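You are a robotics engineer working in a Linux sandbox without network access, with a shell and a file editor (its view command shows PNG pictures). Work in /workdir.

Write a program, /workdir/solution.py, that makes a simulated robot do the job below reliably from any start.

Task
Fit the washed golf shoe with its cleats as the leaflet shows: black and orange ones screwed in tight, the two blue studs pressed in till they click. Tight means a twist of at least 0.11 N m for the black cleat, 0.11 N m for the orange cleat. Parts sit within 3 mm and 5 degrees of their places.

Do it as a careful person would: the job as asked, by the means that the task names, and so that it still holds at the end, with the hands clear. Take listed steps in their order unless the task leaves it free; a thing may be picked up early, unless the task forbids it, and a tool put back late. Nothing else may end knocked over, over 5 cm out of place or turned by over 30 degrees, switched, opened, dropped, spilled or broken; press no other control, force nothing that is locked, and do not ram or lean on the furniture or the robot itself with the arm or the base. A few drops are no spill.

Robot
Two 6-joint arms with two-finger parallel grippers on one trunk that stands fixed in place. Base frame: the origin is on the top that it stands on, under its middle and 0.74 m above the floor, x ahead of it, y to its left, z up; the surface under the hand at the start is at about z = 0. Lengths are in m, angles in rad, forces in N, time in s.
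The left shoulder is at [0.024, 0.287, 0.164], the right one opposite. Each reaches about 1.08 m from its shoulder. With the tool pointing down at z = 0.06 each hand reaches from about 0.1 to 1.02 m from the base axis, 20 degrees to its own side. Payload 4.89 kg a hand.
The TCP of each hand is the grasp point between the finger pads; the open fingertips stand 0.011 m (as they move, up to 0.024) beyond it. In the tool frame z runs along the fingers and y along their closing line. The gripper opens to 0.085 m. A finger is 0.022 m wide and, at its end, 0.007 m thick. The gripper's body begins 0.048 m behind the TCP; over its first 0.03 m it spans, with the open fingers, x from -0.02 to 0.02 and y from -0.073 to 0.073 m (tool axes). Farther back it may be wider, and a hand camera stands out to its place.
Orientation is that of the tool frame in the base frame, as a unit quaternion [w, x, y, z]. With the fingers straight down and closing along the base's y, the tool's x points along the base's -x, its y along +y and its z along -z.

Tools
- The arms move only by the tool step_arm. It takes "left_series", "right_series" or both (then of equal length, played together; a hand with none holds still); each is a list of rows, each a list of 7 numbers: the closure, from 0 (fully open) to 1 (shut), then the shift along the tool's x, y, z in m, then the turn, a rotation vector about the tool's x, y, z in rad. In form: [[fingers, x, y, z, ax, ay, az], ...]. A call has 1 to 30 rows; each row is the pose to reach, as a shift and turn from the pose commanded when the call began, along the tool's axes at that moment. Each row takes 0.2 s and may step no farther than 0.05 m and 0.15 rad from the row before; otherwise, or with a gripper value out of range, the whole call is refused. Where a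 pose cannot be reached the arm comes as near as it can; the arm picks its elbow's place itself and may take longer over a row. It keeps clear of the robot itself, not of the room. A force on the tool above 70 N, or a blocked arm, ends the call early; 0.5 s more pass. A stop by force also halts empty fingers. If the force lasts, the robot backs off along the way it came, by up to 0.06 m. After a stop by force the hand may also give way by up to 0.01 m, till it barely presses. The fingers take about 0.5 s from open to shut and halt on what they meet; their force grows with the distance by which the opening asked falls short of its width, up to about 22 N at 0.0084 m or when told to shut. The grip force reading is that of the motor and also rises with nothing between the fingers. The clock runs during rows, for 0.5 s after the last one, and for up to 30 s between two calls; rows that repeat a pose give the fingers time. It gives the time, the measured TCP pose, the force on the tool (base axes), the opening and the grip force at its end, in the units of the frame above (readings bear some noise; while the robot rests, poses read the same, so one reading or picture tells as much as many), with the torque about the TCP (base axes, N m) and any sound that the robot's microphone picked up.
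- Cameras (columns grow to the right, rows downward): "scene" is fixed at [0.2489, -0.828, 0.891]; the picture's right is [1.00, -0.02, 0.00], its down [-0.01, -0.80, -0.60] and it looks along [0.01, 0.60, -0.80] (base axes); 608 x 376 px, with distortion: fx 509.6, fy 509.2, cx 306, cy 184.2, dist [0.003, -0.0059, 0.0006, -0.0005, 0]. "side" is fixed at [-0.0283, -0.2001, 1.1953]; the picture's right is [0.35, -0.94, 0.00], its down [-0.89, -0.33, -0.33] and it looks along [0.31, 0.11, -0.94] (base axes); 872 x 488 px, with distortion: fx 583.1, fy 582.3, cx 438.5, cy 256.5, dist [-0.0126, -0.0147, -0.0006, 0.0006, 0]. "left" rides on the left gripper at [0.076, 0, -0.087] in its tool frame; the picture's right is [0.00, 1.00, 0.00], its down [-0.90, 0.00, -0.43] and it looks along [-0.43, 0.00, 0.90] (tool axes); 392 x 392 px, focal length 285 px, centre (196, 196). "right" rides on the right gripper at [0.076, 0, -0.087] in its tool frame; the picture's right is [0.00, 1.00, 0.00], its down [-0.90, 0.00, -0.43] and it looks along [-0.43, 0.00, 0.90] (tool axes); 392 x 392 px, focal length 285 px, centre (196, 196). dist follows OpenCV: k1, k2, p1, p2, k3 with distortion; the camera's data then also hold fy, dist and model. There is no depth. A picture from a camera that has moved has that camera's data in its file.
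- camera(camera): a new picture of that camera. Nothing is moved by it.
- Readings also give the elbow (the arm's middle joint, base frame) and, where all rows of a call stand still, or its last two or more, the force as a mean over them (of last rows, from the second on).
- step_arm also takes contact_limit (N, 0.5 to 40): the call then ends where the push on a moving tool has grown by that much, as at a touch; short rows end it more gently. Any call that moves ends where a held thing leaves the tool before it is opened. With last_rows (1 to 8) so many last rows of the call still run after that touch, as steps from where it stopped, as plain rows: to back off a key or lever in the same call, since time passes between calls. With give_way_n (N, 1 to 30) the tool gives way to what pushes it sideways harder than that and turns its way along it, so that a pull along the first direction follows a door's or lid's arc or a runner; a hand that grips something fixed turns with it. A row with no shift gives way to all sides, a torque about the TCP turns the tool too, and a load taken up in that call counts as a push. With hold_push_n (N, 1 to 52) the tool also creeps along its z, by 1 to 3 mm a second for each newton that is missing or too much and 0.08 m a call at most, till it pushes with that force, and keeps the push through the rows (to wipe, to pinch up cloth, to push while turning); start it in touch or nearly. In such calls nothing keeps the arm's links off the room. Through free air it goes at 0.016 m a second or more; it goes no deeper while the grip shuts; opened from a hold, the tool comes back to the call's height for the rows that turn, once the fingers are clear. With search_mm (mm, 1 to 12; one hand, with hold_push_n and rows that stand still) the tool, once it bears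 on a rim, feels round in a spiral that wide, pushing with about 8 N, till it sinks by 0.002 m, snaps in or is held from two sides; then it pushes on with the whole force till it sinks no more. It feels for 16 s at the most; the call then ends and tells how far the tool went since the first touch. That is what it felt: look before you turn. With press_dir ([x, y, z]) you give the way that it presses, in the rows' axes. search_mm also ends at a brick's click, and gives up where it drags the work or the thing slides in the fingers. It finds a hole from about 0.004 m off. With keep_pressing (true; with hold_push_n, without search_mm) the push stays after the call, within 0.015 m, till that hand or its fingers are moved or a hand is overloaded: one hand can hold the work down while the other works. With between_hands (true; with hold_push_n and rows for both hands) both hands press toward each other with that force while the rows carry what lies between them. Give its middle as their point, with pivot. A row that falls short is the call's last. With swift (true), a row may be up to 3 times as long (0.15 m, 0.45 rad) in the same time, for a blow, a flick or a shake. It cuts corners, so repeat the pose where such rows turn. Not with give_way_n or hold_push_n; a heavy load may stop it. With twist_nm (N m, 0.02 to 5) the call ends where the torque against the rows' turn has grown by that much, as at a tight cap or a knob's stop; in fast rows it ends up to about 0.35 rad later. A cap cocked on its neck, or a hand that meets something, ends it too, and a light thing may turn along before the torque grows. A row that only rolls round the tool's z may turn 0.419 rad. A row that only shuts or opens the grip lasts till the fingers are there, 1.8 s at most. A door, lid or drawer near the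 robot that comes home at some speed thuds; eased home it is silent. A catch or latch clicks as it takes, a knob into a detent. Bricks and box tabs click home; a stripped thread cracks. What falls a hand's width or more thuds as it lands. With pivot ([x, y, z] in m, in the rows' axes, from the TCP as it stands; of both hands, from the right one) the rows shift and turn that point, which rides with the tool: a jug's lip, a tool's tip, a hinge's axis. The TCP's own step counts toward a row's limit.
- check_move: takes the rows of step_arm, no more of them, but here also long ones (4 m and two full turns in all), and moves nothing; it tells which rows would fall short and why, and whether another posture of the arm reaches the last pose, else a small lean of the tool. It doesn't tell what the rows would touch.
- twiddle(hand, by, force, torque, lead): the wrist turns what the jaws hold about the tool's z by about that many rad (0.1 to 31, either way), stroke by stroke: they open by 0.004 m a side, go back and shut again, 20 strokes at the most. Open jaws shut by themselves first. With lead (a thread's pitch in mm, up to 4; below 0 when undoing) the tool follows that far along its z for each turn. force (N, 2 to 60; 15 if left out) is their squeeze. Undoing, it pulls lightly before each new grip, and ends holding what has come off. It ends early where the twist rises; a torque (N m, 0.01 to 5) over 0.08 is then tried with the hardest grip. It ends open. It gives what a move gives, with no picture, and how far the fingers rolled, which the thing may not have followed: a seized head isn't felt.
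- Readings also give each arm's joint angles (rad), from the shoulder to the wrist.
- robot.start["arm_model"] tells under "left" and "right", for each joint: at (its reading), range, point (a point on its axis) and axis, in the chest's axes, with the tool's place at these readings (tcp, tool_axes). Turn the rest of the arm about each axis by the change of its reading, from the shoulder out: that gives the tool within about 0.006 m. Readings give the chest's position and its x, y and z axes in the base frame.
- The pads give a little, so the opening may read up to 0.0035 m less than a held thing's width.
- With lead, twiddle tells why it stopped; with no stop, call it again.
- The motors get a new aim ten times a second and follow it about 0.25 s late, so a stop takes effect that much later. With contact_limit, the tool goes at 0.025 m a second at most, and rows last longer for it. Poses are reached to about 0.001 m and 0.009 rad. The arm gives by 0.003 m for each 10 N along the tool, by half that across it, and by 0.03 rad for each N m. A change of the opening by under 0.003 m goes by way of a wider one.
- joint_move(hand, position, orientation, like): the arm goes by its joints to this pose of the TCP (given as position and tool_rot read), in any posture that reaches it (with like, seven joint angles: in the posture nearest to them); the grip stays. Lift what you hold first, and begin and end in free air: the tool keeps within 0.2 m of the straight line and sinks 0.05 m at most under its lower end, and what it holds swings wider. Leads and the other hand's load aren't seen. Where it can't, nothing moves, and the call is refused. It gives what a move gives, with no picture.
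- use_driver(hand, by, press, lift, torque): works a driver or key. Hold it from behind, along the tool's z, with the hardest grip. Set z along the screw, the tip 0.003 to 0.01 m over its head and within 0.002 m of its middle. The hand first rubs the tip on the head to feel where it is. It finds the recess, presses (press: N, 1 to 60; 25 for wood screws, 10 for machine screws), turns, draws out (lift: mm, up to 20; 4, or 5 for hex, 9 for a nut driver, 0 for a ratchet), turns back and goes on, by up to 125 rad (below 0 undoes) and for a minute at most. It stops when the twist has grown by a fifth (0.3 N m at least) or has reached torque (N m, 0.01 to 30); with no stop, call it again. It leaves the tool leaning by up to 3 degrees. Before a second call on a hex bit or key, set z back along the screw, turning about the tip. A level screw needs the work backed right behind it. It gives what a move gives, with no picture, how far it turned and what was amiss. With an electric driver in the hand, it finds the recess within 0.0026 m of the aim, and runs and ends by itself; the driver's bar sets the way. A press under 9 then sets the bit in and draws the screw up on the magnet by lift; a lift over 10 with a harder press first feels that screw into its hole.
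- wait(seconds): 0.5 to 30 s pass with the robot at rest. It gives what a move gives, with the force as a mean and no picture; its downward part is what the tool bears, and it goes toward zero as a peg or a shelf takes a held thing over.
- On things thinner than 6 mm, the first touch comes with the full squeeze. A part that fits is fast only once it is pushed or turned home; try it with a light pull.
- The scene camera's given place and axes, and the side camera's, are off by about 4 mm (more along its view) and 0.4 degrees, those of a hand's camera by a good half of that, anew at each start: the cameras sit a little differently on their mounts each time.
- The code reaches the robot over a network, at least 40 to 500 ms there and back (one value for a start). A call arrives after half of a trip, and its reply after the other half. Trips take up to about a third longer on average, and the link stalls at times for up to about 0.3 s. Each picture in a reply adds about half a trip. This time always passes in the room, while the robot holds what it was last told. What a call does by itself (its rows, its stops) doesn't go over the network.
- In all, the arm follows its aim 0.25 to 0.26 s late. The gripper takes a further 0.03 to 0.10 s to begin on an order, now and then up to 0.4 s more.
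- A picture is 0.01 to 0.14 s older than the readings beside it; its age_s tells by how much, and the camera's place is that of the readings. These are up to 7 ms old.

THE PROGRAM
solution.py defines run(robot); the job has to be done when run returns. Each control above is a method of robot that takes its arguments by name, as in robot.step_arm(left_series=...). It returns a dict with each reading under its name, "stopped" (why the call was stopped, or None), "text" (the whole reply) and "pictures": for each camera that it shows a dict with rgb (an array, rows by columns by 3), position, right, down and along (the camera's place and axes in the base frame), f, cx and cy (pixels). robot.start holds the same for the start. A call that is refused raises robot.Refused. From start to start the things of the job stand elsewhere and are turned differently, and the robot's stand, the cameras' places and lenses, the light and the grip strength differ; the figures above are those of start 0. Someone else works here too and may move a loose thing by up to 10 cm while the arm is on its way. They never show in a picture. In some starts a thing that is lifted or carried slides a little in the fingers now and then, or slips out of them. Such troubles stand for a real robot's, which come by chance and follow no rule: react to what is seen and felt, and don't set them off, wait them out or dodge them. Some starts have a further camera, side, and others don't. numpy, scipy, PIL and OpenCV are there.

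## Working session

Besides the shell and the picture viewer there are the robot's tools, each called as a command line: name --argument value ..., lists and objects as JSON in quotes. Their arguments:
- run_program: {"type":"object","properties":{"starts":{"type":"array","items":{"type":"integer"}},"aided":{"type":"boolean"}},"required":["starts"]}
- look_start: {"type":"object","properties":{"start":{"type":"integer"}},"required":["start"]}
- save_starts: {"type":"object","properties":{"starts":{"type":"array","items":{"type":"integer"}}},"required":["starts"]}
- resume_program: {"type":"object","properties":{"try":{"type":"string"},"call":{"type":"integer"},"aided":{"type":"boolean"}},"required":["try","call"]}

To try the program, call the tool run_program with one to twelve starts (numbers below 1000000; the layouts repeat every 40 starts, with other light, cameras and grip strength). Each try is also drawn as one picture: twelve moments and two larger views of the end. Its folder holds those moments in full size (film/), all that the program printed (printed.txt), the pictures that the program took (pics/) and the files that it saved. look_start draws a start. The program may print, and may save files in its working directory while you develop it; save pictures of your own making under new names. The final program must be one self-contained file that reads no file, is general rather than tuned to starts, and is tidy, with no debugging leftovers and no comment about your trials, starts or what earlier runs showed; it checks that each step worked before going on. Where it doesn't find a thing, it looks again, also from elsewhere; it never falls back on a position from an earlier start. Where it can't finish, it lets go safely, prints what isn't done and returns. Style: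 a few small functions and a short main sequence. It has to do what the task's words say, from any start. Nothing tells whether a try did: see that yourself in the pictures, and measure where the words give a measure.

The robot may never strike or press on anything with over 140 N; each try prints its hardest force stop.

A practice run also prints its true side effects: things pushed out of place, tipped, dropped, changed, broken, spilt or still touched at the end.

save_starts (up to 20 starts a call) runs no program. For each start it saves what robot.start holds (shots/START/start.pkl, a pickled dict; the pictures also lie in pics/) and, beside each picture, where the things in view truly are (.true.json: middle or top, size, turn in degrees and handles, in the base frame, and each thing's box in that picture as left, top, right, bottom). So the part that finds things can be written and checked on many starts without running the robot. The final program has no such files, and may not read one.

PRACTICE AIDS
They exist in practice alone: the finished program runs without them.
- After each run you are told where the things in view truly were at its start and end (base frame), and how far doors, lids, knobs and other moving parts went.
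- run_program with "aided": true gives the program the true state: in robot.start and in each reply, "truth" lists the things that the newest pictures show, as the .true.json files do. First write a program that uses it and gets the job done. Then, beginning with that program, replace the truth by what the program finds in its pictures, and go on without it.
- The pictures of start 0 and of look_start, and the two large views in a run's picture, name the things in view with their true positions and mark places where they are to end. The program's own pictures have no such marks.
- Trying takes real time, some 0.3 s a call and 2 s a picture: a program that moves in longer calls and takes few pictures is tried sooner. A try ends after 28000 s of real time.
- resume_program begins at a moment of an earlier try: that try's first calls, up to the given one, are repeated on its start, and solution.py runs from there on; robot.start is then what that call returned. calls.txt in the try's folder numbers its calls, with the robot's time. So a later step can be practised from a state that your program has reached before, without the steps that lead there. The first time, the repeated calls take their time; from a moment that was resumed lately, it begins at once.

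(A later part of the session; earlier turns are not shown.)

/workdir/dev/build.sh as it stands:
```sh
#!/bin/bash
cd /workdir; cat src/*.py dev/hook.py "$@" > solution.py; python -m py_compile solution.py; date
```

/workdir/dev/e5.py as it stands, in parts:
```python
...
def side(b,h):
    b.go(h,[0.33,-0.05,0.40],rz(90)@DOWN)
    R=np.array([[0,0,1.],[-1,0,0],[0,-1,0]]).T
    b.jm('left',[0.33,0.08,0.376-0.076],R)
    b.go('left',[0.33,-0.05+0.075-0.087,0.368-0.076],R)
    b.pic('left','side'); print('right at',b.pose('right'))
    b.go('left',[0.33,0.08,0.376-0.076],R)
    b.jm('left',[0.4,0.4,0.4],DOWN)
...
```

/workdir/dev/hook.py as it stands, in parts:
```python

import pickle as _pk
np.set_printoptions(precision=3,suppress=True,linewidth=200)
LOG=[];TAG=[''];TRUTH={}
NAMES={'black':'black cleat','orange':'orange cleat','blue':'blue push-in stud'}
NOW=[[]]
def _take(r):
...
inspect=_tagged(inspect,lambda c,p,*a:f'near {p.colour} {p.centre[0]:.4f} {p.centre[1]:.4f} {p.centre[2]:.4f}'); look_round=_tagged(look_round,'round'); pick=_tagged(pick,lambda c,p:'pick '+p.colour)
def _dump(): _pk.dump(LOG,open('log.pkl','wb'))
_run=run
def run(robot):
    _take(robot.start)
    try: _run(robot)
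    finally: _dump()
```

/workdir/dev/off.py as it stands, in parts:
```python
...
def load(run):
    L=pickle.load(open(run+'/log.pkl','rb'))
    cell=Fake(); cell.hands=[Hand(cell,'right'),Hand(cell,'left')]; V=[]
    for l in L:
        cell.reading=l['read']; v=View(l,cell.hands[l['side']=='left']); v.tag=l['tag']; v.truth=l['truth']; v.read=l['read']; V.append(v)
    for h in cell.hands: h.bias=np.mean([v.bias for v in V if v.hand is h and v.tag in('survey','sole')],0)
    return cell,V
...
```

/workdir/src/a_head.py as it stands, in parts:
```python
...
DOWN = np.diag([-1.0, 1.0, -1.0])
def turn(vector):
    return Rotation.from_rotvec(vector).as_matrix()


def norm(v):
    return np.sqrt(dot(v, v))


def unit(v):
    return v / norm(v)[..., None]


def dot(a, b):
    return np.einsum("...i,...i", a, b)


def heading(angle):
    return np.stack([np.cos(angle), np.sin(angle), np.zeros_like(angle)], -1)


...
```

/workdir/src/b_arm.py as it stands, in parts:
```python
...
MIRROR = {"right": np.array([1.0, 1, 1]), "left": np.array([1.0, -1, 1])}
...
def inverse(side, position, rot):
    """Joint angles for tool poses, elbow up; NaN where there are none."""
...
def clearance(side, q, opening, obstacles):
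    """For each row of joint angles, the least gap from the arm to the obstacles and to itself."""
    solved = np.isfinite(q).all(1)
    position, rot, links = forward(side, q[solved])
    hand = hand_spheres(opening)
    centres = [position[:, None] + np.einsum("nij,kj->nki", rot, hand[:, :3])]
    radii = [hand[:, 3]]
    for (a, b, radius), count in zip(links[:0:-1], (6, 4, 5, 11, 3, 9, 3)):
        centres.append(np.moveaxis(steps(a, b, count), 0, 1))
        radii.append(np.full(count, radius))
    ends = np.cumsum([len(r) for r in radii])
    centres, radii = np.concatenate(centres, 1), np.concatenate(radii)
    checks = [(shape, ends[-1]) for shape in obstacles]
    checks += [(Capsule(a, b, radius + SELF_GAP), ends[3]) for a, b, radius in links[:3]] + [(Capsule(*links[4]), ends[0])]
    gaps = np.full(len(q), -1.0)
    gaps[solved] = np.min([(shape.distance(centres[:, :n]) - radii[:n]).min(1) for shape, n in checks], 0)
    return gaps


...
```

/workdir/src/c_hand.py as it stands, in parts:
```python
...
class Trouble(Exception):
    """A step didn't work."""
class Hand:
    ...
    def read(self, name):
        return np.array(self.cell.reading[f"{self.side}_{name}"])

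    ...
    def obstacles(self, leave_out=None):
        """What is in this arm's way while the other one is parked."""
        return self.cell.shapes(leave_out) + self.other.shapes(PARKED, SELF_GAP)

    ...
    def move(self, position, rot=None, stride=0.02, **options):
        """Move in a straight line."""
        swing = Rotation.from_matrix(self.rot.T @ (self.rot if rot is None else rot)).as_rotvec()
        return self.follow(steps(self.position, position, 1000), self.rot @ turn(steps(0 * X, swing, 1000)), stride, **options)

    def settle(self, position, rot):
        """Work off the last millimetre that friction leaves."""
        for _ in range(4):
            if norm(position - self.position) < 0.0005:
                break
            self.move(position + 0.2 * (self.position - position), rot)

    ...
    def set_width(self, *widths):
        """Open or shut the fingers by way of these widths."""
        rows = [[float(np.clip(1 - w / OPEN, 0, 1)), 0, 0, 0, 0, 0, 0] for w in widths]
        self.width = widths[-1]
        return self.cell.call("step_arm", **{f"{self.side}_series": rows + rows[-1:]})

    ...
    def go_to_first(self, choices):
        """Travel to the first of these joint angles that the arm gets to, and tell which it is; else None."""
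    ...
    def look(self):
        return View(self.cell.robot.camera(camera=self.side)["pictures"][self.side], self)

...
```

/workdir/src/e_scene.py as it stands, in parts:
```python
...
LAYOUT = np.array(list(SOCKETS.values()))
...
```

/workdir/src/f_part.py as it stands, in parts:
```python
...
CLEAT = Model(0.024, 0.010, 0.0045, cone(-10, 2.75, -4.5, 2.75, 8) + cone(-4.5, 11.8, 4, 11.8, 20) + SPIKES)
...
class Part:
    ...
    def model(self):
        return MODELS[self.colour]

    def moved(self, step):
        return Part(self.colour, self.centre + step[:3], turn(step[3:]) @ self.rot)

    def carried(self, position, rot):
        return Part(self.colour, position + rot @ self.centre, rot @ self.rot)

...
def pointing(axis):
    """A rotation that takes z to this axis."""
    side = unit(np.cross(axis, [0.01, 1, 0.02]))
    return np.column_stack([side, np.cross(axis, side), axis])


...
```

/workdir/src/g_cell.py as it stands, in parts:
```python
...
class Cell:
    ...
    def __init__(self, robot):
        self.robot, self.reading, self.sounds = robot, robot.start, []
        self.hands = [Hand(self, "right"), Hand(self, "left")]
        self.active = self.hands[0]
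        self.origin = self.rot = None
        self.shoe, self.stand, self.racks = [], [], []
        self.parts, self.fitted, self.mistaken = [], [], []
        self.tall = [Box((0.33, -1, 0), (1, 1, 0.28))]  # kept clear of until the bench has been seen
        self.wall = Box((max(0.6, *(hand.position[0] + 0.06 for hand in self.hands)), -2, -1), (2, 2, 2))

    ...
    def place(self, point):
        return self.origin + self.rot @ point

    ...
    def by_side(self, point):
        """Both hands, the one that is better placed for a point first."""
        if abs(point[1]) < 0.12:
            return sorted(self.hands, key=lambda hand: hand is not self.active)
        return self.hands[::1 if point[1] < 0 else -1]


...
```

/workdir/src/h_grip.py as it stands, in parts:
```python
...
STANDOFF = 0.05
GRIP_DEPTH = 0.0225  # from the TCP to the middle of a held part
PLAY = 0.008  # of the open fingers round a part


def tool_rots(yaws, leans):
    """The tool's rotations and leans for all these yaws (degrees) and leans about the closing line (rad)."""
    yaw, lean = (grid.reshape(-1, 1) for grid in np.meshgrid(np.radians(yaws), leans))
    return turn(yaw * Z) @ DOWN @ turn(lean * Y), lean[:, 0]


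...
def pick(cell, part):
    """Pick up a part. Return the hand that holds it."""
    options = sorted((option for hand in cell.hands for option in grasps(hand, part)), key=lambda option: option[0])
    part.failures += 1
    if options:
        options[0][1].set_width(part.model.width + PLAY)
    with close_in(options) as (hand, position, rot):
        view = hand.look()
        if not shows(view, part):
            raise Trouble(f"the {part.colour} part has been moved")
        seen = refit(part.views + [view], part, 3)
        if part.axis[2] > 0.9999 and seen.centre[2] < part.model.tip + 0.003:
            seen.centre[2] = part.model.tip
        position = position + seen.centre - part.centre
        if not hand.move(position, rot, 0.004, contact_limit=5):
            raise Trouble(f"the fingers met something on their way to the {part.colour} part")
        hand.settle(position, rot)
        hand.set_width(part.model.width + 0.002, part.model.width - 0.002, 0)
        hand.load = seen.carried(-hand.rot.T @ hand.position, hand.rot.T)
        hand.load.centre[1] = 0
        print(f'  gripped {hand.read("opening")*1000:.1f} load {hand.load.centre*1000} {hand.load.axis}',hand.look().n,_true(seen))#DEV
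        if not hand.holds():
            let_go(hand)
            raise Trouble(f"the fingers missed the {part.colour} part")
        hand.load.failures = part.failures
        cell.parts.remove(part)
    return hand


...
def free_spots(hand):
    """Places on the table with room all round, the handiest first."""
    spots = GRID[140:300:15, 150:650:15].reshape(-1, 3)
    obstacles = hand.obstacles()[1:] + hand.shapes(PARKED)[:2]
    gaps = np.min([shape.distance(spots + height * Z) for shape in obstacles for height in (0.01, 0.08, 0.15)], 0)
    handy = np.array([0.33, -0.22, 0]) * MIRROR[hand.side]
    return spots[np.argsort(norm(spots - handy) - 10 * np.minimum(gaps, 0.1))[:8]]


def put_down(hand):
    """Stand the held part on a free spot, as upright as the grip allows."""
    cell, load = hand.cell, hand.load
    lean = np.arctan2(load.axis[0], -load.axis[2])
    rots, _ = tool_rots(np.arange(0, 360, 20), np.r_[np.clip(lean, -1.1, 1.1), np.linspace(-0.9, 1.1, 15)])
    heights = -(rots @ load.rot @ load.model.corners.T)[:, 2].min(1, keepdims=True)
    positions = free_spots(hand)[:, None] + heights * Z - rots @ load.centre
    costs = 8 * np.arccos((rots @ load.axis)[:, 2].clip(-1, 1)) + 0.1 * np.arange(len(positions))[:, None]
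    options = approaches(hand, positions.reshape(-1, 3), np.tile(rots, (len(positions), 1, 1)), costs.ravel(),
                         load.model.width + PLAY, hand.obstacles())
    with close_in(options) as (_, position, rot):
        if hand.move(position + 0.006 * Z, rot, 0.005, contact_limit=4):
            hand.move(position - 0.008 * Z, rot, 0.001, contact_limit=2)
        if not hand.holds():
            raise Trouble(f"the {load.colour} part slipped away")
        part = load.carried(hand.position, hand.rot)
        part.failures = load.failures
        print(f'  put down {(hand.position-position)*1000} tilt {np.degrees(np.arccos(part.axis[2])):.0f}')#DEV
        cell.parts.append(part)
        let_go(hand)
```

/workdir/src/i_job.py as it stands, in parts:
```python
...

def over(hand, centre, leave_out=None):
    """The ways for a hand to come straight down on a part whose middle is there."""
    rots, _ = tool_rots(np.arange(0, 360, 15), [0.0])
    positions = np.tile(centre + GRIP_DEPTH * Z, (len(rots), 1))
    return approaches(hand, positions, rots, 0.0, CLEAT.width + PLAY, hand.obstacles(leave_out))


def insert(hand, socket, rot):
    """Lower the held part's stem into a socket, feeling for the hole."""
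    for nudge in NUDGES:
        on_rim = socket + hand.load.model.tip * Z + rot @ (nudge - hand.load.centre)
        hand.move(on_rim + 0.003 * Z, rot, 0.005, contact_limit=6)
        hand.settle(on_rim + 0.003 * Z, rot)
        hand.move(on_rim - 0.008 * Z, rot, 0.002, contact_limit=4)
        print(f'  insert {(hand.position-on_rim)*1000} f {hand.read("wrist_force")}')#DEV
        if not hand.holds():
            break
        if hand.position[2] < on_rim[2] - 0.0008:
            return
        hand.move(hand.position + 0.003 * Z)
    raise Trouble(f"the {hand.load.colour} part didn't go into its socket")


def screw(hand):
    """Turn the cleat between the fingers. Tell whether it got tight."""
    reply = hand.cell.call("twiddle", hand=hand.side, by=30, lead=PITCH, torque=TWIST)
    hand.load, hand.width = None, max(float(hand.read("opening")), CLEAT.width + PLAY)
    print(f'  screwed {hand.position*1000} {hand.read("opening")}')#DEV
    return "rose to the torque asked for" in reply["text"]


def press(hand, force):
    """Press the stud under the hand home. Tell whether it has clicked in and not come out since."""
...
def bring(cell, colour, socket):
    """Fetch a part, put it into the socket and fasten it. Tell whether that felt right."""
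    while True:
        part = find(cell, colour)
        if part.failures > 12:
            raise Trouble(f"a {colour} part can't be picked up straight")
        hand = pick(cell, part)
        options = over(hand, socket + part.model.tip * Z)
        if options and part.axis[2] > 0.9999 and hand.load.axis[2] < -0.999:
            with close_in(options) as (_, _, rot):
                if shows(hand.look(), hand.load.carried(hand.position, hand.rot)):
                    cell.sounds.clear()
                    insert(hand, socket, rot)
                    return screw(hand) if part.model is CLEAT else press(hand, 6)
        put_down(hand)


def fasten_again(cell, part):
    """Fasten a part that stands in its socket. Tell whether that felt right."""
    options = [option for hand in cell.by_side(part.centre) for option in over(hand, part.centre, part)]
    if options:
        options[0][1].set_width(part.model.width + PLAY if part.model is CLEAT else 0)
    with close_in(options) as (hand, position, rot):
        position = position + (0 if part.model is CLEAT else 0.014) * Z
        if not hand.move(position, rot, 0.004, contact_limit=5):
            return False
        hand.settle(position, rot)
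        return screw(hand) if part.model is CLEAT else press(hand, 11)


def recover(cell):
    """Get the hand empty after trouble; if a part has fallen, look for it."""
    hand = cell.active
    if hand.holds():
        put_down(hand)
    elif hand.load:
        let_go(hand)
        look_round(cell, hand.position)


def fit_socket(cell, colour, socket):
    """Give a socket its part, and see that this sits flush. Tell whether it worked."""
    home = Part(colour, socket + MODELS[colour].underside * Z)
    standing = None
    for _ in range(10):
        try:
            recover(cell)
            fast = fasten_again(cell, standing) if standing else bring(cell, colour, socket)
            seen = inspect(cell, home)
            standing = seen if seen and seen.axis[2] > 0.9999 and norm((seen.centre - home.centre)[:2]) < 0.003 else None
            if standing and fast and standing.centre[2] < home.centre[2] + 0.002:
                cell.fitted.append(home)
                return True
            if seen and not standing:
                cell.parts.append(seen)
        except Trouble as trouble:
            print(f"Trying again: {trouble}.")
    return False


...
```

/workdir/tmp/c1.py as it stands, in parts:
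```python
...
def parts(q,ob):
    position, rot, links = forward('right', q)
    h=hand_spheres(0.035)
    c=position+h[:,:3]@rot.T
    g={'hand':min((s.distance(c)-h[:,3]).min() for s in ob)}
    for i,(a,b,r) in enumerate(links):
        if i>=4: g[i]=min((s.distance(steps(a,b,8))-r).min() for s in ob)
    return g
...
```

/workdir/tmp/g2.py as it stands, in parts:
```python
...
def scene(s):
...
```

```bash
cd /workdir && python - <<'E'
s=open('src/h_grip.py').read()
a=s.index('def tool_rots'); b=s.index('    with close_in(options) as (hand, position, rot):\n        view = hand.look()')
s=s[:a]+'''@dataclass(order=True)
class Approach:
    """A tool pose, and the standoff from which a hand comes at it in a straight line."""
    cost: float
    hand: Hand = field(compare=False)
    position: np.ndarray = field(compare=False)
    rot: np.ndarray = field(compare=False)
    back: np.ndarray = field(compare=False)

    @property
    def standoff(self):
        return self.position + STANDOFF * self.back


def tool_rots(step, leans):
    """The tool's rotations for yaws this many degrees apart, each with these leans about the closing line."""
    yaw, lean = (grid.reshape(-1, 1) for grid in np.meshgrid(np.radians(np.arange(0, 360, step)), leans))
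    return turn(yaw * Z) @ DOWN @ turn(lean * Y)


def lean_of(axis):
    """By how much the tool leans against a part whose axis is given in the tool frame."""
    return np.arctan2(axis[..., 0], -axis[..., 2])


def approaches(hand, positions, rots, costs, opening, obstacles):
    """Ways to come at these tool poses, the best first; tight and awkward ones cost more."""
    def tightness(positions, rots):
        gaps = clearance(hand.side, inverse(hand.side, positions, rots), opening, obstacles)
        return 0.008 / np.maximum(gaps + 0.003, 0.001) + 4000 * np.maximum(-0.002 - gaps, 0)

    q = inverse(hand.side, positions, rots)
    costs = np.nan_to_num(costs + 0.15 * norm(q - hand.joints) + 0.1 * q[:, 5] ** 2 + 0.3 * (q[:, 4] - np.pi / 2) ** 4)
    best = np.argsort(costs + tightness(positions, rots))[:150]
    positions, rots, costs = positions[best], rots[best], costs[best]
    up, options = unit(Z - rots[:, 2, 1, None] * rots[..., 1]), []
    for extra, back in enumerate((up, unit(up - rots[..., 2]), -rots[..., 2])):
        along = [tightness(positions + share * STANDOFF * back, rots) for share in (0, 0.2, 0.45, 0.7, 1)]
        options += map(Approach, costs + np.max(along, 0) + along[-1] + 0.05 * extra, [hand] * len(best), positions, rots, back)
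    return sorted(options)


@contextmanager
def close_in(options, width):
    """Bring a hand to the best standoff that it gets to, and afterwards back it out to there."""
    hand = options[0].hand
    options = [option for option in options if option.hand is hand and option.cost < HOPELESS][::6]
    if options and width != hand.width:
        hand.set_width(width)
    chosen = hand.go_to_first([inverse(hand.side, option.standoff, option.rot) for option in options])
    if chosen is None:
        raise Trouble("no hand can get there")
    way = options[chosen]
    print(f'  close_in {hand.side} cost {way.cost:.1f} at {way.position*1000} z {way.rot[:,2]*100} t={hand.cell.reading["clock"]}')#DEV
    try:
        yield way
    finally:
        for lift in (0.0, 0.008):
            left = dot(way.standoff - hand.position, way.back)
            if left > 0.01:
                hand.move(hand.position + left * way.back + lift * Z, stride=0.005, contact_limit=15)


def grasps(hand, part):
    """Ways to grip a part across its rim. Straight down its axis is best, next what lets it be stood upright."""
    def ways(rots, shifts):
        axis, slope = part.axis @ rots, rots[:, 2, :1]
        lean, offsets = lean_of(axis), shifts - 0.007 * slope * X + (GRIP_DEPTH - 0.002 * abs(slope)) * Z
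        straight = (axis[:, 2] < -0.99999) & (hand in cell.fitters)
        costs = 3 * ~straight + 0.5 * abs(lean) + 4 * abs(lean - np.clip(lean, -0.75, 0.95)) + 60 * axis[:, 1] ** 2
        costs += 0.4 * part.failures * (1 + rots[:, :, 0] @ heading(2.4 * part.failures)) + 0.4 * cell.by_side(part.centre).index(hand)
        positions = part.centre - np.einsum("nij,nj->ni", rots, offsets)
        return approaches(hand, positions, rots, costs, part.model.width + PLAY, hand.obstacles(part))

    cell, random = hand.cell, np.random.default_rng(part.failures)
    rots = pointing(part.axis) @ tool_rots(7.5, np.radians(np.arange(-180, 180, 5)))
    options = ways(rots[rots[:, 2, 2] < -0.3], 0)
    for spread in (0.1, 0.07, 0.04, 0.02):
        if options[0].cost > 6:
            rots = np.repeat([option.rot for option in options[:60]], 12, 0) @ turn(random.normal(0, spread, (720, 3)))
            options = sorted(options + ways(rots, random.uniform(-1, 1, (720, 3)) * [0.002, 0, 0.001]))
    return options


def pick(cell, part):
    """Pick up a part. Return the hand that holds it."""
    options = sorted(option for hand in cell.hands for option in grasps(hand, part))
    part.failures += 1
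'''+s[b:]
s=s.replace("""    with close_in(options) as (hand, position, rot):
        view = hand.look()""","""    with close_in(options, part.model.width + PLAY) as way:
        hand, rot = way.hand, way.rot
        view = hand.look()""")
s=s.replace("position = position + seen.centre - part.centre","position = way.position + seen.centre - part.centre")
s=s.replace("""        hand.load = seen.carried(-hand.rot.T @ hand.position, hand.rot.T)
        hand.load.centre[1] = 0
""","""        hand.load = seen.carried(-hand.rot.T @ hand.position, hand.rot.T)
        hand.load = hand.load.moved(np.r_[-hand.load.centre * Y, hand.load.axis[1] * np.cross(Y, hand.load.axis)])
""")
s=s.replace("""    handy = np.array([0.33, -0.22, 0]) * MIRROR[hand.side]
""","""    handy = np.array([0.33, -0.22, 0] if hand in hand.cell.fitters else [0.4, 0, 0]) * MIRROR[hand.side]
""")
s=s.replace("""    lean = np.arctan2(load.axis[0], -load.axis[2])
    rots, _ = tool_rots(np.arange(0, 360, 20), np.r_[np.clip(lean, -1.1, 1.1), np.linspace(-0.9, 1.1, 15)])
""","""    rots = tool_rots(20, np.r_[np.clip(lean_of(load.axis), -1.2, 1.2), np.linspace(-0.95, 1.15, 15)])
""")
s=s.replace("""    with close_in(options) as (_, position, rot):
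        if hand.move(position + 0.006 * Z, rot, 0.005, contact_limit=4):
            hand.move(position - 0.008 * Z, rot, 0.001, contact_limit=2)
""","""    with close_in(options, 0) as way:
        if hand.move(way.position + 0.006 * Z, way.rot, 0.005, contact_limit=4):
            hand.move(way.position - 0.008 * Z, way.rot, 0.001, contact_limit=2)
""").replace("(hand.position-position)*1000} tilt","(hand.position-way.position)*1000} tilt")
s=s.replace("PLAY = 0.008  # of the open fingers round a part\n","PLAY = 0.008  # of the open fingers round a part\nHOPELESS = 30  # the cost of an approach that isn't worth a try\n")
s=s.replace("costs = 8 * np.arccos","costs = 12 * np.arccos").replace("+ 0.1 * np.arange(len(positions))[:, None]\n","+ 0.1 * np.arange(len(positions))[:, None]\n    costs -= costs.min()\n")
open('src/h_grip.py','w').write(s)

s=open('src/i_job.py').read()
a=s.index('def over'); b=s.index('def insert')
s=s[:a]+'''def over(hand, centre, leave_out=None):
    """Ways for a hand to come straight down on a part whose middle is there."""
    rots = tool_rots(15, [0.0])
    positions = np.tile(centre + GRIP_DEPTH * Z, (len(rots), 1))
    return approaches(hand, positions, rots, 0.0, CLEAT.width + PLAY, hand.obstacles(leave_out))


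def can_turn(hand, socket):
    """Whether a hand has room to turn all the way round over a socket."""
    gaps = clearance(hand.side, inverse(hand.side, socket + 0.04 * Z, tool_rots(15, [0.0])), CLEAT.width + PLAY, hand.obstacles())
    return (gaps > 0.005).sum() >= len(gaps) - 2


'''+s[b:]
s=s.replace("""        options = over(hand, socket + part.model.tip * Z)
        if options and part.axis[2] > 0.9999 and hand.load.axis[2] < -0.999:
            with close_in(options) as (_, _, rot):
""","""        if hand in cell.fitters and part.axis[2] > 0.9999 and hand.load.axis[2] < -0.9995:
            with close_in(over(hand, socket + part.model.tip * Z), 0) as way:
""").replace("insert(hand, socket, rot)\n                    return","insert(hand, socket, way.rot)\n                    return")
a=s.index('    options = [option for hand in cell.by_side(part.centre)'); b=s.index('def recover')
s=s[:a]+'''    cleat = part.model is CLEAT
    options = sorted(option for hand in cell.fitters for option in over(hand, part.centre, part))
    with close_in(options, CLEAT.width + PLAY if cleat else 0) as way:
        position = way.position + (0 if cleat else 0.014) * Z
        if not way.hand.move(position, way.rot, 0.004, contact_limit=5):
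            return False
        way.hand.settle(position, way.rot)
        return screw(way.hand) if cleat else press(way.hand, 11)


'''+s[b:]
s=s.replace("""    standing = None
    for _ in range(10):""","""    cell.fitters = [hand for hand in cell.hands if can_turn(hand, socket)] or cell.hands
    standing = None
    for _ in range(10):""")
open('src/i_job.py','w').write(s)
s=open('src/g_cell.py').read()
s=s.replace("        self.active = self.hands[0]\n","        self.active, self.fitters = self.hands[0], self.hands  # the hand at work, and those that can work the next socket\n")
open('src/g_cell.py','w').write(s)
s=open('src/b_arm.py').read()
s=s.replace("""    solved = np.isfinite(q).all(1)
""","""    solved = np.isfinite(q).all(1)
""")
open('src/b_arm.py','w').write(s)
E
cat > tmp/g3.py <<'E'
__name__='x'
exec(open('tmp/g2.py').read())
def best(cell,p):
    o=sorted(o for h in cell.hands for o in grasps(h,p))
    return '%.1f%s%d'%(o[0].cost,o[0].hand.side[0],np.degrees(np.arccos(min(1,-o[0].rot[2,2]))))
out=[]
for s,k in((6,1),(39,0),(39,3),(24,4),(12,4),(36,5),(5,7),(11,3),(28,7)):
    cell=scene(s); t0=time.time(); out.append(best(cell,cell.parts[k])+' %.1fs'%(time.time()-t0))
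print(out)
for s in (1,5,6,11,36,28,39,24,0):
    cell=scene(s); print(s,[''.join(h.side[0] for h in cell.hands if can_turn(h,cell.place(k))) for k in LAYOUT],end=' ')
    for h in cell.hands:
        if not all(can_turn(h,cell.place(k)) for k in LAYOUT):
            cell.fitters=[h.other]
            print([(p[:2],best(cell,Part('black',p+.01*Z))) for p in free_spots(h)[:3]],end='')
    print()
E
python tmp/g3.py
```

```text
['6.9l55 4.7s', '9.3r64 5.4s', '8.8l39 5.5s', '8.0l67 4.8s', '6.3l18 6.4s', '5.4r50 3.0s', '6.7l65 5.0s', '6.0r65 5.2s', '6.1l60 5.3s']
1 ['rl', 'rl', 'rl', 'rl', 'rl', 'r', 'rl', 'r'] [(array([0.39, 0.01]), '1.2r0'), (array([ 0.39, -0.02]), '1.2r0'), (array([0.42, 0.01]), '1.2r0')]
5 ['rl', 'rl', 'rl', 'rl', 'rl', 'rl', 'rl', 'rl'] 
6 ['rl', 'rl', 'rl', 'rl', 'rl', 'rl', 'rl', 'rl'] 
11 ['rl', 'rl', 'rl', 'rl', 'rl', 'r', 'rl', 'r'] [(array([ 0.42, -0.14]), '1.3r0'), (array([0.33, 0.13]), '1.7r0'), (array([ 0.45, -0.14]), '1.2r0')]
36 ['rl', 'rl', 'rl', 'rl', 'rl', 'rl', 'rl', 'rl'] 
28 ['rl', 'rl', 'rl', 'rl', 'rl', 'rl', 'rl', 'rl'] 
39 ['rl', 'rl', 'rl', 'rl', 'rl', 'rl', 'rl', 'rl'] 
24 ['rl', 'rl', 'rl', 'rl', 'rl', 'rl', 'rl', 'rl'] 
0 ['rl', 'rl', 'rl', 'rl', 'rl', 'rl', 'rl', 'rl'] 
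```

```bash
cd /workdir && python - <<'E'
s=open('dev/hook.py').read()
s=s.replace("import pickle as _pk\n","import pickle as _pk\nimport builtins as _b\n_OUT=[]\ndef print(*a): _OUT.append(' '.join(map(str,a)))\n")
s=s.replace("    finally: _dump()\n","""    finally:
        _dump(); open('out.txt','w').write('\\n'.join(_OUT)+'\\n')
        _b.print(*[l for l in _OUT if l[:1].isupper()],sep='\\n')
""")
s=s.replace("def _dump(): _pk.dump(LOG,open('log.pkl','wb'))","""def _dump(): _pk.dump(LOG,open('log.pkl','wb'))
_fs=fit_socket
def fit_socket(cell,colour,socket):
    print(f'== {colour} {socket*1000} t={cell.reading["clock"]}'); return _fs(cell,colour,socket)""")
open('dev/hook.py','w').write(s)
E
dev/build.sh; tail -30 solution.py
```

```text
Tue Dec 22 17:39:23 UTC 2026
    LOG.append(dict(p,side=self.side,tag=TAG[0],state=_state(self.cell),now=c.get('truth'),load=None if not self.load else (self.load.colour,self.load.centre,self.load.rot),read={k:v for k,v in self.cell.reading.items() if k not in('pictures','text','truth','arm_model')}))
    return v
Hand.look=_look
_call=Cell.call
NC=[0]
def _c(self,name,**kw):
    r=_call(self,name,**kw); NC[0]+=1
    extra=[l for l in r['text'].split('\n') if not l.startswith(('clock','left_','right_','chest','head pan','left joints','right joints'))]
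    if extra and not(len(extra)==1 and 'contact_limit' in kw and 'heard' not in extra[0] and 'left the' not in extra[0]): print(f'   [{NC[0]+len(LOG)}|{r["clock"]}]',name[:4],*[e[:170] for e in extra])
    return r
Cell.call=_c
def _tagged(f,tag):
    def g(*a,**k):
        old=TAG[0]; TAG[0]=tag(*a) if callable(tag) else tag
        try: return f(*a,**k)
        finally: TAG[0]=old
    return g
high_views=_tagged(high_views,'survey'); low_views=_tagged(low_views,'under'); sole_views=_tagged(sole_views,'sole')
inspect=_tagged(inspect,lambda c,p,*a:f'near {p.colour} {p.centre[0]:.4f} {p.centre[1]:.4f} {p.centre[2]:.4f}'); look_round=_tagged(look_round,'round'); pick=_tagged(pick,lambda c,p:'pick '+p.colour)
def _dump(): _pk.dump(LOG,open('log.pkl','wb'))
_fs=fit_socket
def fit_socket(cell,colour,socket):
    print(f'== {colour} {socket*1000} t={cell.reading["clock"]}'); return _fs(cell,colour,socket)
_run=run
def run(robot):
    _take(robot.start)
    try: _run(robot)
    finally:
        _dump(); open('out.txt','w').write('\n'.join(_OUT)+'\n')
        _b.print(*[l for l in _OUT if l[:1].isupper()],sep='\n')
```

run_program --starts '[0,9,2]' --aided true

```text
start 0: the program ran to its end; ended at 1475 s after 389 calls; force stops 0; side effects: none; picture: runs/019_start0/film.png
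truly, at the start (base frame, m): black cleat middle [0.404, 0.033, 0.01], turned -85.0 degrees; black cleat middle [0.415, 0.302, 0.01], turned -26.0 degrees; black cleat middle [0.205, -0.201, 0.01], turned 10.0 degrees; black cleat middle [0.373, -0.406, 0.01], turned 133.0 degrees; orange cleat middle [0.111, 0.217, 0.01], turned -65.0 degrees; orange cleat middle [0.211, -0.475, 0.01], turned 89.0 degrees; blue push-in stud middle [0.195, -0.066, 0.009], turned 167.0 degrees; blue push-in stud middle [0.389, -0.06, 0.009], turned 161.0 degrees; leaflet middle [0.583, -0.313, 0.133], turned -79.0 degrees; golf shoe middle [0.308, -0.081, 0.105], turned -90.0 degrees; cleat rack middle [0.288, 0.185, 0.007], turned -90.0 degrees
truly, at the end (base frame, m): black cleat middle [0.333, -0.152, 0.161], turned -109.0 degrees; black cleat middle [0.28, -0.102, 0.162], turned -61.0 degrees; black cleat middle [0.336, -0.102, 0.162], turned 6.0 degrees; black cleat middle [0.277, -0.152, 0.161], turned -172.0 degrees; orange cleat middle [0.283, -0.012, 0.162], turned -89.0 degrees; orange cleat middle [0.332, -0.012, 0.162], turned -133.0 degrees; blue push-in stud middle [0.308, 0.032, 0.161], turned 176.0 degrees; blue push-in stud middle [0.303, -0.194, 0.154], turned 155.0 degrees
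All cleats and studs are fitted.

start 9: the program ran to its end; ended at 1911 s after 531 calls; force stops 0; side effects: none; picture: runs/019_start9/film.png
truly, at the start (base frame, m): black cleat middle [0.405, 0.04, 0.01], turned -60.0 degrees; black cleat middle [0.251, 0.064, 0.009], turned -82.0 degrees; black cleat middle [0.401, -0.11, 0.01], turned 46.0 degrees; black cleat middle [0.15, -0.181, 0.01], turned -84.0 degrees; orange cleat middle [0.384, 0.176, 0.01], turned 130.0 degrees; orange cleat middle [0.377, -0.431, 0.01], turned -53.0 degrees; blue push-in stud middle [0.191, -0.019, 0.009], turned -64.0 degrees; blue push-in stud middle [0.28, -0.473, 0.009], turned 18.0 degrees; leaflet middle [0.551, -0.323, 0.133], turned -86.0 degrees; golf shoe middle [0.308, -0.081, 0.105], turned -90.0 degrees
truly, at the end (base frame, m): black cleat middle [0.336, -0.102, 0.162], turned -71.0 degrees; black cleat middle [0.333, -0.152, 0.161], turned -43.0 degrees; black cleat middle [0.277, -0.152, 0.161], turned -32.0 degrees; black cleat middle [0.28, -0.102, 0.162], turned -82.0 degrees; orange cleat middle [0.332, -0.012, 0.162], turned 103.0 degrees; orange cleat middle [0.283, -0.012, 0.162], turned 10.0 degrees; blue push-in stud middle [0.308, 0.032, 0.161], turned -70.0 degrees; blue push-in stud middle [0.303, -0.194, 0.154], turned 49.0 degrees
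Trying again: the fingers met something on their way to the black part.
Trying again: the fingers met something on their way to the black part.
Trying again: the fingers met something on their way to the black part.
Trying again: the fingers met something on their way to the black part.
Trying again: the fingers met something on their way to the black part.
Trying again: the fingers met something on their way to the black part.
Trying again: the fingers met something on their way to the black part.
Trying again: the fingers met something on their way to the black part.
Trying again: the fingers met something on their way to the black part.
All cleats and studs are fitted.

start 2: the program ran to its end; ended at 312 s after 127 calls; force stops 0; side effects: none; picture: runs/019_start2/film.png
truly, at the start (base frame, m): black cleat middle [0.332, 0.377, 0.01], turned -104.0 degrees; black cleat middle [0.4, 0.185, 0.01], turned -72.0 degrees; black cleat middle [0.369, -0.26, 0.01], turned -177.0 degrees; black cleat middle [0.3, -0.064, 0.01], turned 155.0 degrees; orange cleat middle [0.476, 0.306, 0.01], turned -39.0 degrees; orange cleat middle [0.382, -0.313, 0.01], turned -7.0 degrees; blue push-in stud middle [0.143, 0.247, 0.009], turned 147.0 degrees; blue push-in stud middle [0.405, 0.033, 0.009], turned -139.0 degrees; golf shoe middle [0.308, 0.069, 0.105], turned -90.0 degrees; shoelace carton middle [0.618, 0.64, 0.03], turned -97.0 degrees
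truly, at the end (base frame, m): black cleat middle [0.363, 0.341, 0.01], turned -134.0 degrees; black cleat middle [0.4, 0.185, 0.01], turned -72.0 degrees; black cleat middle [0.369, -0.26, 0.01], turned -177.0 degrees; black cleat middle [0.142, -0.053, 0.012], turned -45.0 degrees; orange cleat middle [0.476, 0.306, 0.01], turned -39.0 degrees; orange cleat middle [0.382, -0.313, 0.01], turned -7.0 degrees; blue push-in stud middle [0.143, 0.247, 0.009], turned 147.0 degrees; blue push-in stud middle [0.405, 0.033, 0.009], turned -139.0 degrees; stud rack middle [0.288, -0.195, 0.007], turned -90.0 degrees; golf shoe middle [0.308, 0.069, 0.105], turned -90.0 degrees; leaflet middle [0.535, -0.25, 0.133], turned -93.0 degrees
Trying again: the black part didn't go into its socket.
Trying again: no hand can get there.
Trying again: no hand can get there.
Trying again: no hand can get there.
Trying again: no hand can get there.
Trying again: no hand can get there.
Trying again: no hand can get there.
Trying again: no hand can get there.
Trying again: no hand can get there.
Trying again: no hand can get there.
While clearing away: no hand can get there.
While clearing away: the left arm was held up on its way.
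Not done: black in middle 1, black in middle 2, black in front 1, black in front 2, orange in heel 1, orange in heel 2, blue in heel, blue in toe
```

```bash
cd /workdir && sed -n '1,200p' runs/019_start0/out.txt | cut -c1-230
```

```text
shoe 0.37516487
leaflet 0.80762076 [ 0.5 -0.3  0. ] 10.999999999999998
carton 0.90909094 [0.6 0.5 0. ]
calib [-0.   0.9 -0.2  0.4  0.1  1.   1.1  4.6  0.6  0.3 -3.2  0.6 -2.2  0.5 -1.7 -1.7  1.3] 3543 0.18115470182496987
rack 0.82032377 [ 0.3 -0.3  0. ] 0.0
rack 0.73305404 [0.3 0.2 0. ] 0.0
parts bla [404  34  11] 1.00; bla [ 206 -199   11] 0.99; bla [ 374 -405   11] 0.96; bla [414 302  11] 0.93; bla [ 598 -720   11] 0.75; bla [ 578 -772   11] 0.49; bla [ 556 -768   11] 0.48; ora [ 212 -473   11] 0.92; ora [112 216  
== black [ 279.6 -102.1  157.6] t=132.9
  fit black [414.5 301.8  10.5] tilt 0 score 0.59 22 2 TRUE d [-0.5 -0.2  0.5] tilt 0
  close_in left cost 1.2 at [414.5 301.8  33.1] z [  -0.   -0. -100.] t=175.0
    shows 24 off 0.4 [-0.4  0.  -0.4] score 0.72
  gripped 23.5 load [ 0.3  0.  22.2] [-0. -0. -1.] 25 TRUE d [0.3 0.7 0. ] tilt 0
  close_in left cost 1.1 at [ 279.6 -102.1  190.1] z [   0.    0. -100.] t=193.9
    shows 26 off 0.4 [-0.4  0.   1.2] score 0.58
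  insert [ 0.   0.4 -2. ] f [-0.2  0.9 -0.4]
   [74|283.5] twid fingers rolled: 18.466 strokes: 10 stopped: the twist at the wrist rose to the torque asked for
  screwed [ 279.7 -101.8  186.3] 0.0351
  fit black [ 279.8 -102.   162.4] tilt 2 score 0.64 27 2 TRUE d [-0.2  0.   0.4] tilt 0
== black [ 335.6 -102.1  157.6] t=296.5
  fit black [ 205.2 -201.    10.4] tilt 1 score 0.55 29 2 TRUE d [ 0.2 -0.   0.4] tilt 0
  close_in right cost 1.7 at [ 205.2 -201.    32.9] z [   0.    0. -100.] t=337.1
    shows 31 off 0.4 [ 0.4  0.  -0.1] score 0.77
  gripped 23.2 load [ 0.6  0.  22.2] [-0. -0. -1.] 32 TRUE d [0.1 0.1 0. ] tilt 1
  close_in right cost 1.0 at [ 335.6 -102.1  190.1] z [   0.    0. -100.] t=359.2
    shows 33 off 1.0 [0.5 1.2 1.8] score 0.67
  insert [ 0.  -0.1 -2.3] f [1.  1.1 0.8]
   [103|426.3] twid fingers rolled: 18.675 strokes: 7
  screwed [ 335.8 -102.1  184.5] 0.0352
  fit black [ 335.3 -101.8  162.9] tilt 1 score 0.56 34 2 TRUE d [-0.7  0.2  0.9] tilt 0
  close_in right cost 1.6 at [ 335.4 -101.9  185.4] z [   0.    0. -100.] t=446.4
   [116|468.6] twid fingers rolled: 0.035 strokes: 2 stopped: the twist at the wrist rose to the torque asked for
  screwed [ 335.  -101.8  186. ] 0.0352
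  fit black [ 335.4 -102.2  162.8] tilt 1 score 0.63 36 2 TRUE d [-0.6 -0.2  0.8] tilt 0
== black [ 277.  -152.1  156.9] t=480.8
  fit black [404.3  33.3  10.6] tilt 1 score 0.59 38 2 TRUE d [0.3 0.3 0.6] tilt 0
  close_in right cost 4.6 at [408.9  37.8  31.5] z [-30.2 -29.6 -90.6] t=502.3
    shows 40 off 0.3 [-0.2 -0.1 -4.2] score 0.68
  gripped 23.6 load [-2.9  0.  21.2] [ 0.4  0.  -0.9] 41 TRUE d [ 1.3 -0.7  0. ] tilt 0
  close_in right cost 1.4 at [483.2  15.5  30.4] z [-21.1 -36.6 -90.6] t=523.2
  put down [-0.1  0.3  0.2] tilt 0
  fit black [ 373.5 -405.5   10.5] tilt 1 score 0.55 42 2 TRUE d [0.5 0.5 0.5] tilt 0
  close_in right cost 1.1 at [ 373.5 -405.6   33. ] z [  -0.    0. -100.] t=557.1
    shows 44 off 0.2 [-0.2 -0.1 -0.3] score 0.71
  gripped 23.3 load [ 0.   0.  22.6] [ 0.  0. -1.] 45 TRUE d [0.4 0.4 0. ] tilt 0
  close_in right cost 1.1 at [ 277.  -152.1  189.4] z [   0.    0. -100.] t=572.4
    shows 46 off 0.2 [0.1 0.2 1.8] score 0.64
  insert [-0.1 -0.2 -2.3] f [-0.6  0.5  1.3]
   [161|644.3] twid fingers rolled: 18.151 strokes: 7
  screwed [ 276.7 -152.2  183.4] 0.0351
  fit black [ 276.9 -152.   162.6] tilt 2 score 0.54 47 2 TRUE d [-0.1  0.   1.6] tilt 0
  close_in right cost 1.8 at [ 277.  -151.8  184.9] z [   0.    0. -100.] t=664.0
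   [173|686.8] twid fingers rolled: 0.646 strokes: 2 stopped: the twist at the wrist rose to the torque asked for
  screwed [ 276.9 -152.   185. ] 0.0349
  fit black [ 276.9 -151.8  161.9] tilt 1 score 0.66 49 2 TRUE d [-0.1  0.2  0.9] tilt 0
== black [ 333.  -152.1  156.9] t=699.4
  fit black [480.   10.6  10.6] tilt 0 score 0.62 51 2 TRUE d [0.  0.6 0.6] tilt 0
  close_in right cost 1.5 at [480.   10.6  33.1] z [  -0.   -0. -100.] t=724.3
    shows 53 off 0.4 [-0.  -0.4  0.1] score 0.75
  gripped 23.2 load [-0.2  0.  23. ] [ 0.  0. -1.] 54 TRUE d [0.  0.4 0. ] tilt 0
  close_in right cost 1.1 at [ 333.  -152.1  189.4] z [   0.    0. -100.] t=745.6
    shows 55 off 0.6 [-0.2  0.7  1.1] score 0.69
  insert [ 0.4  0.2 -2. ] f [-1.   0.5  0.7]
   [203|817.8] twid fingers rolled: 18.675 strokes: 7
  screwed [ 332.6 -152.4  184.6] 0.0352
  fit black [ 333.  -151.9  162.3] tilt 1 score 0.54 56 2 TRUE d [-0.   0.1  1.3] tilt 0
  close_in right cost 1.8 at [ 333.1 -151.9  184.9] z [   0.    0. -100.] t=838.3
   [215|859.1] twid fingers rolled: 0.017 strokes: 2 stopped: the twist at the wrist rose to the torque asked for
  screwed [ 332.1 -151.8  185.1] 0.0352
  fit black [ 332.7 -152.1  162.3] tilt 2 score 0.59 58 2 TRUE d [-0.3 -0.1  1.3] tilt 0
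== orange [283.5 -12.1 157.6] t=871.4
  fit orange [111.2 217.2  10.4] tilt 1 score 0.57 60 2 TRUE d [0.2 0.2 0.4] tilt 0
  close_in right cost 1.7 at [111.2 217.1  32.9] z [   0.    0. -100.] t=919.0
    shows 62 off 0.1 [-0.  -0.1 -2.2] score 0.80
  gripped 23.2 load [-0.1  0.  22.7] [ 0. -0. -1.] 63 TRUE d [-0.7  0.   0. ] tilt 2
  close_in right cost 1.0 at [283.5 -12.1 190.1] z [   0.    0. -100.] t=939.9
    shows 64 off 0.8 [0.3 1.6 5.3] score 0.57
  insert [-0.2 -0.1 -1.9] f [-0.3 -0.3  0.5]
   [251|1028.0] twid fingers rolled: 18.815 strokes: 9 stopped: the twist at the wrist rose to the torque asked for
  screwed [283.9 -12.  184.9] 0.0353
  fit orange [283.3 -11.6 162.6] tilt 4 score 0.60 65 2 TRUE d [0.3 0.4 0.6] tilt 0
== orange [332.5 -12.1 157.6] t=1040.8
  fit orange [ 211.5 -474.6   10.1] tilt 2 score 0.63 67 2 TRUE d [0.5 0.4 0.1] tilt 0
  close_in right cost 4.7 at [ 217.8 -473.8   31. ] z [-42.   -5.1 -90.6] t=1067.8
    shows 69 off 0.5 [-0.5 -0.2 -1.9] score 0.79
  gripped 23.0 load [-3.1  0.  21.6] [ 0.4  0.  -0.9] 70 TRUE d [ 0.4 -0.9  0. ] tilt 1
  close_in right cost 1.5 at [ 396.5 -500.    30.8] z [-42.8   0.  -90.4] t=1088.6
  put down [-0.1 -1.3 -0.1] tilt 0
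  fit orange [ 388.7 -501.4   10.2] tilt 2 score 0.61 71 2 TRUE d [-0.3 -0.4  0.2] tilt 0
  close_in right cost 1.7 at [ 388.7 -501.6   32.7] z [  -0.    0. -100.] t=1120.5
    shows 73 off 0.3 [-0.3 -0.1 -0.5] score 0.71
  gripped 23.0 load [-0.5  0.  22.7] [-0. -0. -1.] 74 TRUE d [ 0.7 -0.4  0. ] tilt 0
  close_in right cost 1.2 at [332.5 -12.1 190.1] z [   0.    0. -100.] t=1143.8
    shows 75 off 0.3 [0.3 0.5 3. ] score 0.60
  insert [ 0.2  0.1 -2.1] f [ 0.7 -0.5  0.3]
   [300|1230.6] twid fingers rolled: 18.57 strokes: 9 stopped: the twist at the wrist rose to the torque asked for
  screwed [332.5 -12.  186.1] 0.0353
  fit orange [332.6 -11.7 162.7] tilt 2 score 0.67 76 2 TRUE d [0.6 0.3 0.7] tilt 0
== blue [307.9  31.9 157.6] t=1242.8
  fit blue [195.1 -65.7   8.1] tilt 4 score 0.54 78 2 TRUE d [ 0.1  0.3 -0.9] tilt 0
  close_in right cost 1.6 at [195.  -65.9  31. ] z [   0.    0. -100.] t=1269.6
    shows 80 off 0.3 [0.3 0.1 2.5] score 0.75
  gripped 18.0 load [-1.3  0.  21.6] [-0. -0. -1.] 81 TRUE d [-0.  -0.8  0. ] tilt 2
  close_in right cost 1.1 at [307.9  31.9 189.1] z [   0.    0. -100.] t=1291.9
    shows 82 off 0.4 [-0.2  0.9  3.9] score 0.58
  insert [ 0.3 -0.8 -1.7] f [0.5 1.2 0.6]
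   [330|1306.5] step heard: snap stopped in row 6 (right hand): the force on the tool changed by as much as was asked; the commanded pose now lies on the row's line, as far along as the tool got
  pressed [307.1  31.1 182.7] f [-4.3 -0.4  1.1]
  fit blue [307.8  31.9 161.3] tilt 2 score 0.51 83 2 TRUE d [-0.2 -0.1  0.3] tilt 0
== blue [ 302.6 -194.1  150.3] t=1321.4
  fit blue [389.6 -59.7   8.6] tilt 11 score 0.61 85 2 TRUE d [ 0.6  0.3 -0.4] tilt 0
  fit blue [389.4 -59.5   8.2] tilt 10 score 0.61 85 3 TRUE d [ 0.4  0.5 -0.8] tilt 0
  close_in right cost 5.2 at [398.1 -57.7  28.1] z [-55.5 -14.3 -81.9] t=1355.7
    shows 88 off 0.1 [-0.2  0.3  2.8] score 0.61
  gripped 18.0 load [-3.9  0.  21.7] [ 0.6  0.  -0.8] 89 TRUE d [ 0.4 -0.   0. ] tilt 1
  close_in right cost 1.6 at [484.6  18.   29. ] z [-28.7 -49.8 -81.9] t=1373.7
  put down [ 0.4  0.8 -0.1] tilt 0
  fit blue [481.    9.4   8.4] tilt 3 score 0.63 90 2 TRUE d [-0.   0.4 -0.6] tilt 0
  close_in right cost 1.6 at [480.7   9.4  31.1] z [  -0.    0. -100.] t=1408.5
    shows 92 off 0.2 [-0.2  0.   1. ] score 0.80
  gripped 17.9 load [ 0.1  0.  21.8] [-0.  0. -1.] 93 TRUE d [-0.1  0.4  0. ] tilt 1
  close_in right cost 3.5 at [ 302.6 -194.1  181.8] z [   0.    0. -100.] t=1426.0
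    shows 94 off 0.2 [0.1 1.  6.9] score 0.50
   [378|1439.0] step heard: snap stopped in row 7 (right hand): the force on the tool changed by as much as was asked; the commanded pose now lies on the row's line, as far along as the tool got
  insert [ 0.   0.3 -5.2] f [0.  0.1 0.1]
  pressed [ 302.7 -193.9  175.9] f [ 0.   4.1 -0.2]
  fit blue [ 302.3 -193.9  154.4] tilt 6 score 0.50 95 2 TRUE d [-0.7  0.1  0.4] tilt 0
  fit blue [ 302.7 -193.9  154.4] tilt 3 score 0.48 95 3 TRUE d [-0.3  0.1  0.4] tilt 0
All cleats and studs are fitted.
```

```bash
cd /workdir && cut -c1-230 runs/019_start2/out.txt | head -70
```

```text
shoe 0.41485393
leaflet 0.84233916 [ 0.4 -0.2  0. ] -2.5
carton 0.90909094 [0.6 0.6 0. ]
calib [-0.3 -1.  -0.3  0.1  0.1 -0.2 -0.2  2.7 -1.  -1.4  5.4 -0.8  3.3  1.1  1.9 -0.2  4.1] 3588 0.15433218637866275
rack 0.8355155 [0.2 0.3 0. ] 56.0
rack 0.7948845 [ 0.3 -0.2  0. ] 0.0
parts bla [300 -63  11] 1.01; bla [400 186  11] 0.99; bla [ 370 -259   11] 0.97; bla [332 378  11] 0.96; ora [476 306  11] 1.05; ora [ 382 -311   11] 1.02; blu [144 246  11] 1.02; blu [406  34  11] 1.02;
== black [279.3  48.  157.5] t=120.6
  fit black [331.9 377.4  10.4] tilt 0 score 0.62 22 2 TRUE d [-0.1  0.4  0.4] tilt 0
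  close_in left cost 1.1 at [331.9 377.4  32.9] z [   0.    0. -100.] t=159.6
    shows 24 off 0.3 [-0.  -0.3  0.2] score 0.77
  gripped 23.4 load [ 0.1  0.  23.3] [ 0. -0. -1.] 25 TRUE d [-0.1 -0.6  0. ] tilt 1
  close_in left cost 1.1 at [279.3  48.  190. ] z [   0.    0. -100.] t=178.5
    shows 26 off 1.3 [-0.  -1.1  1.7] score 0.60
  insert [0.3 0.  0.2] f [0.8 1.4 0.8]
  insert [ 0.5 -0.1  0.6] f [ 0.9 -0.9  0.6]
  insert [0.  0.3 1.5] f [-0.5 -0.6 -0.1]
  insert [-1.2  0.1  2.9] f [-0.2 -0.5  0.5]
  insert [0.8 1.3 0.1] f [2.6 4.6 1.5]
  insert [ 1.2 -0.5  1.3] f [ 2.  -2.6  0.4]
  insert [-0.2 -0.3  3.2] f [-0.3  0.9  1. ]
Trying again: the black part didn't go into its socket.
  close_in left cost 1.0 at [360.1 340.1  33.3] z [  -0.1   -0.  -100. ] t=233.1
  put down [0.1 0.4 2.7] tilt 0
  fit black [300.  -63.9  10.4] tilt 1 score 0.65 27 2 TRUE d [-0.   0.1  0.4] tilt 0
  close_in left cost 5.0 at [301.6 -77.6  27. ] z [ -9.9  81.3 -57.4] t=264.6
    shows 29 off 0.2 [0.2 0.1 0.4] score 0.63
  gripped 23.5 load [-5.7  0.  20.9] [ 0.8  0.  -0.6] 30 TRUE d [-0.   0.1  0. ] tilt 1
   no free way for the left arm
   no free way for the left arm
   no free way for the left arm
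   no free way for the left arm
Trying again: no hand can get there.
   no free way for the left arm
   no free way for the left arm
   no free way for the left arm
   no free way for the left arm
Trying again: no hand can get there.
   no free way for the left arm
   no free way for the left arm
   no free way for the left arm
   no free way for the left arm
Trying again: no hand can get there.
   no free way for the left arm
   no free way for the left arm
   no free way for the left arm
   no free way for the left arm
Trying again: no hand can get there.
   no free way for the left arm
   no free way for the left arm
   no free way for the left arm
   no free way for the left arm
Trying again: no hand can get there.
   no free way for the left arm
   no free way for the left arm
   no free way for the left arm
   no free way for the left arm
Trying again: no hand can get there.
   no free way for the left arm
   no free way for the left arm
   no free way for the left arm
   no free way for the left arm
Trying again: no hand can get there.
   no free way for the left arm
   no free way for the left arm
   no free way for the left arm
   no free way for the left arm
Trying again: no hand can get there.
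   no free way for the left arm
   no free way for the left arm
```

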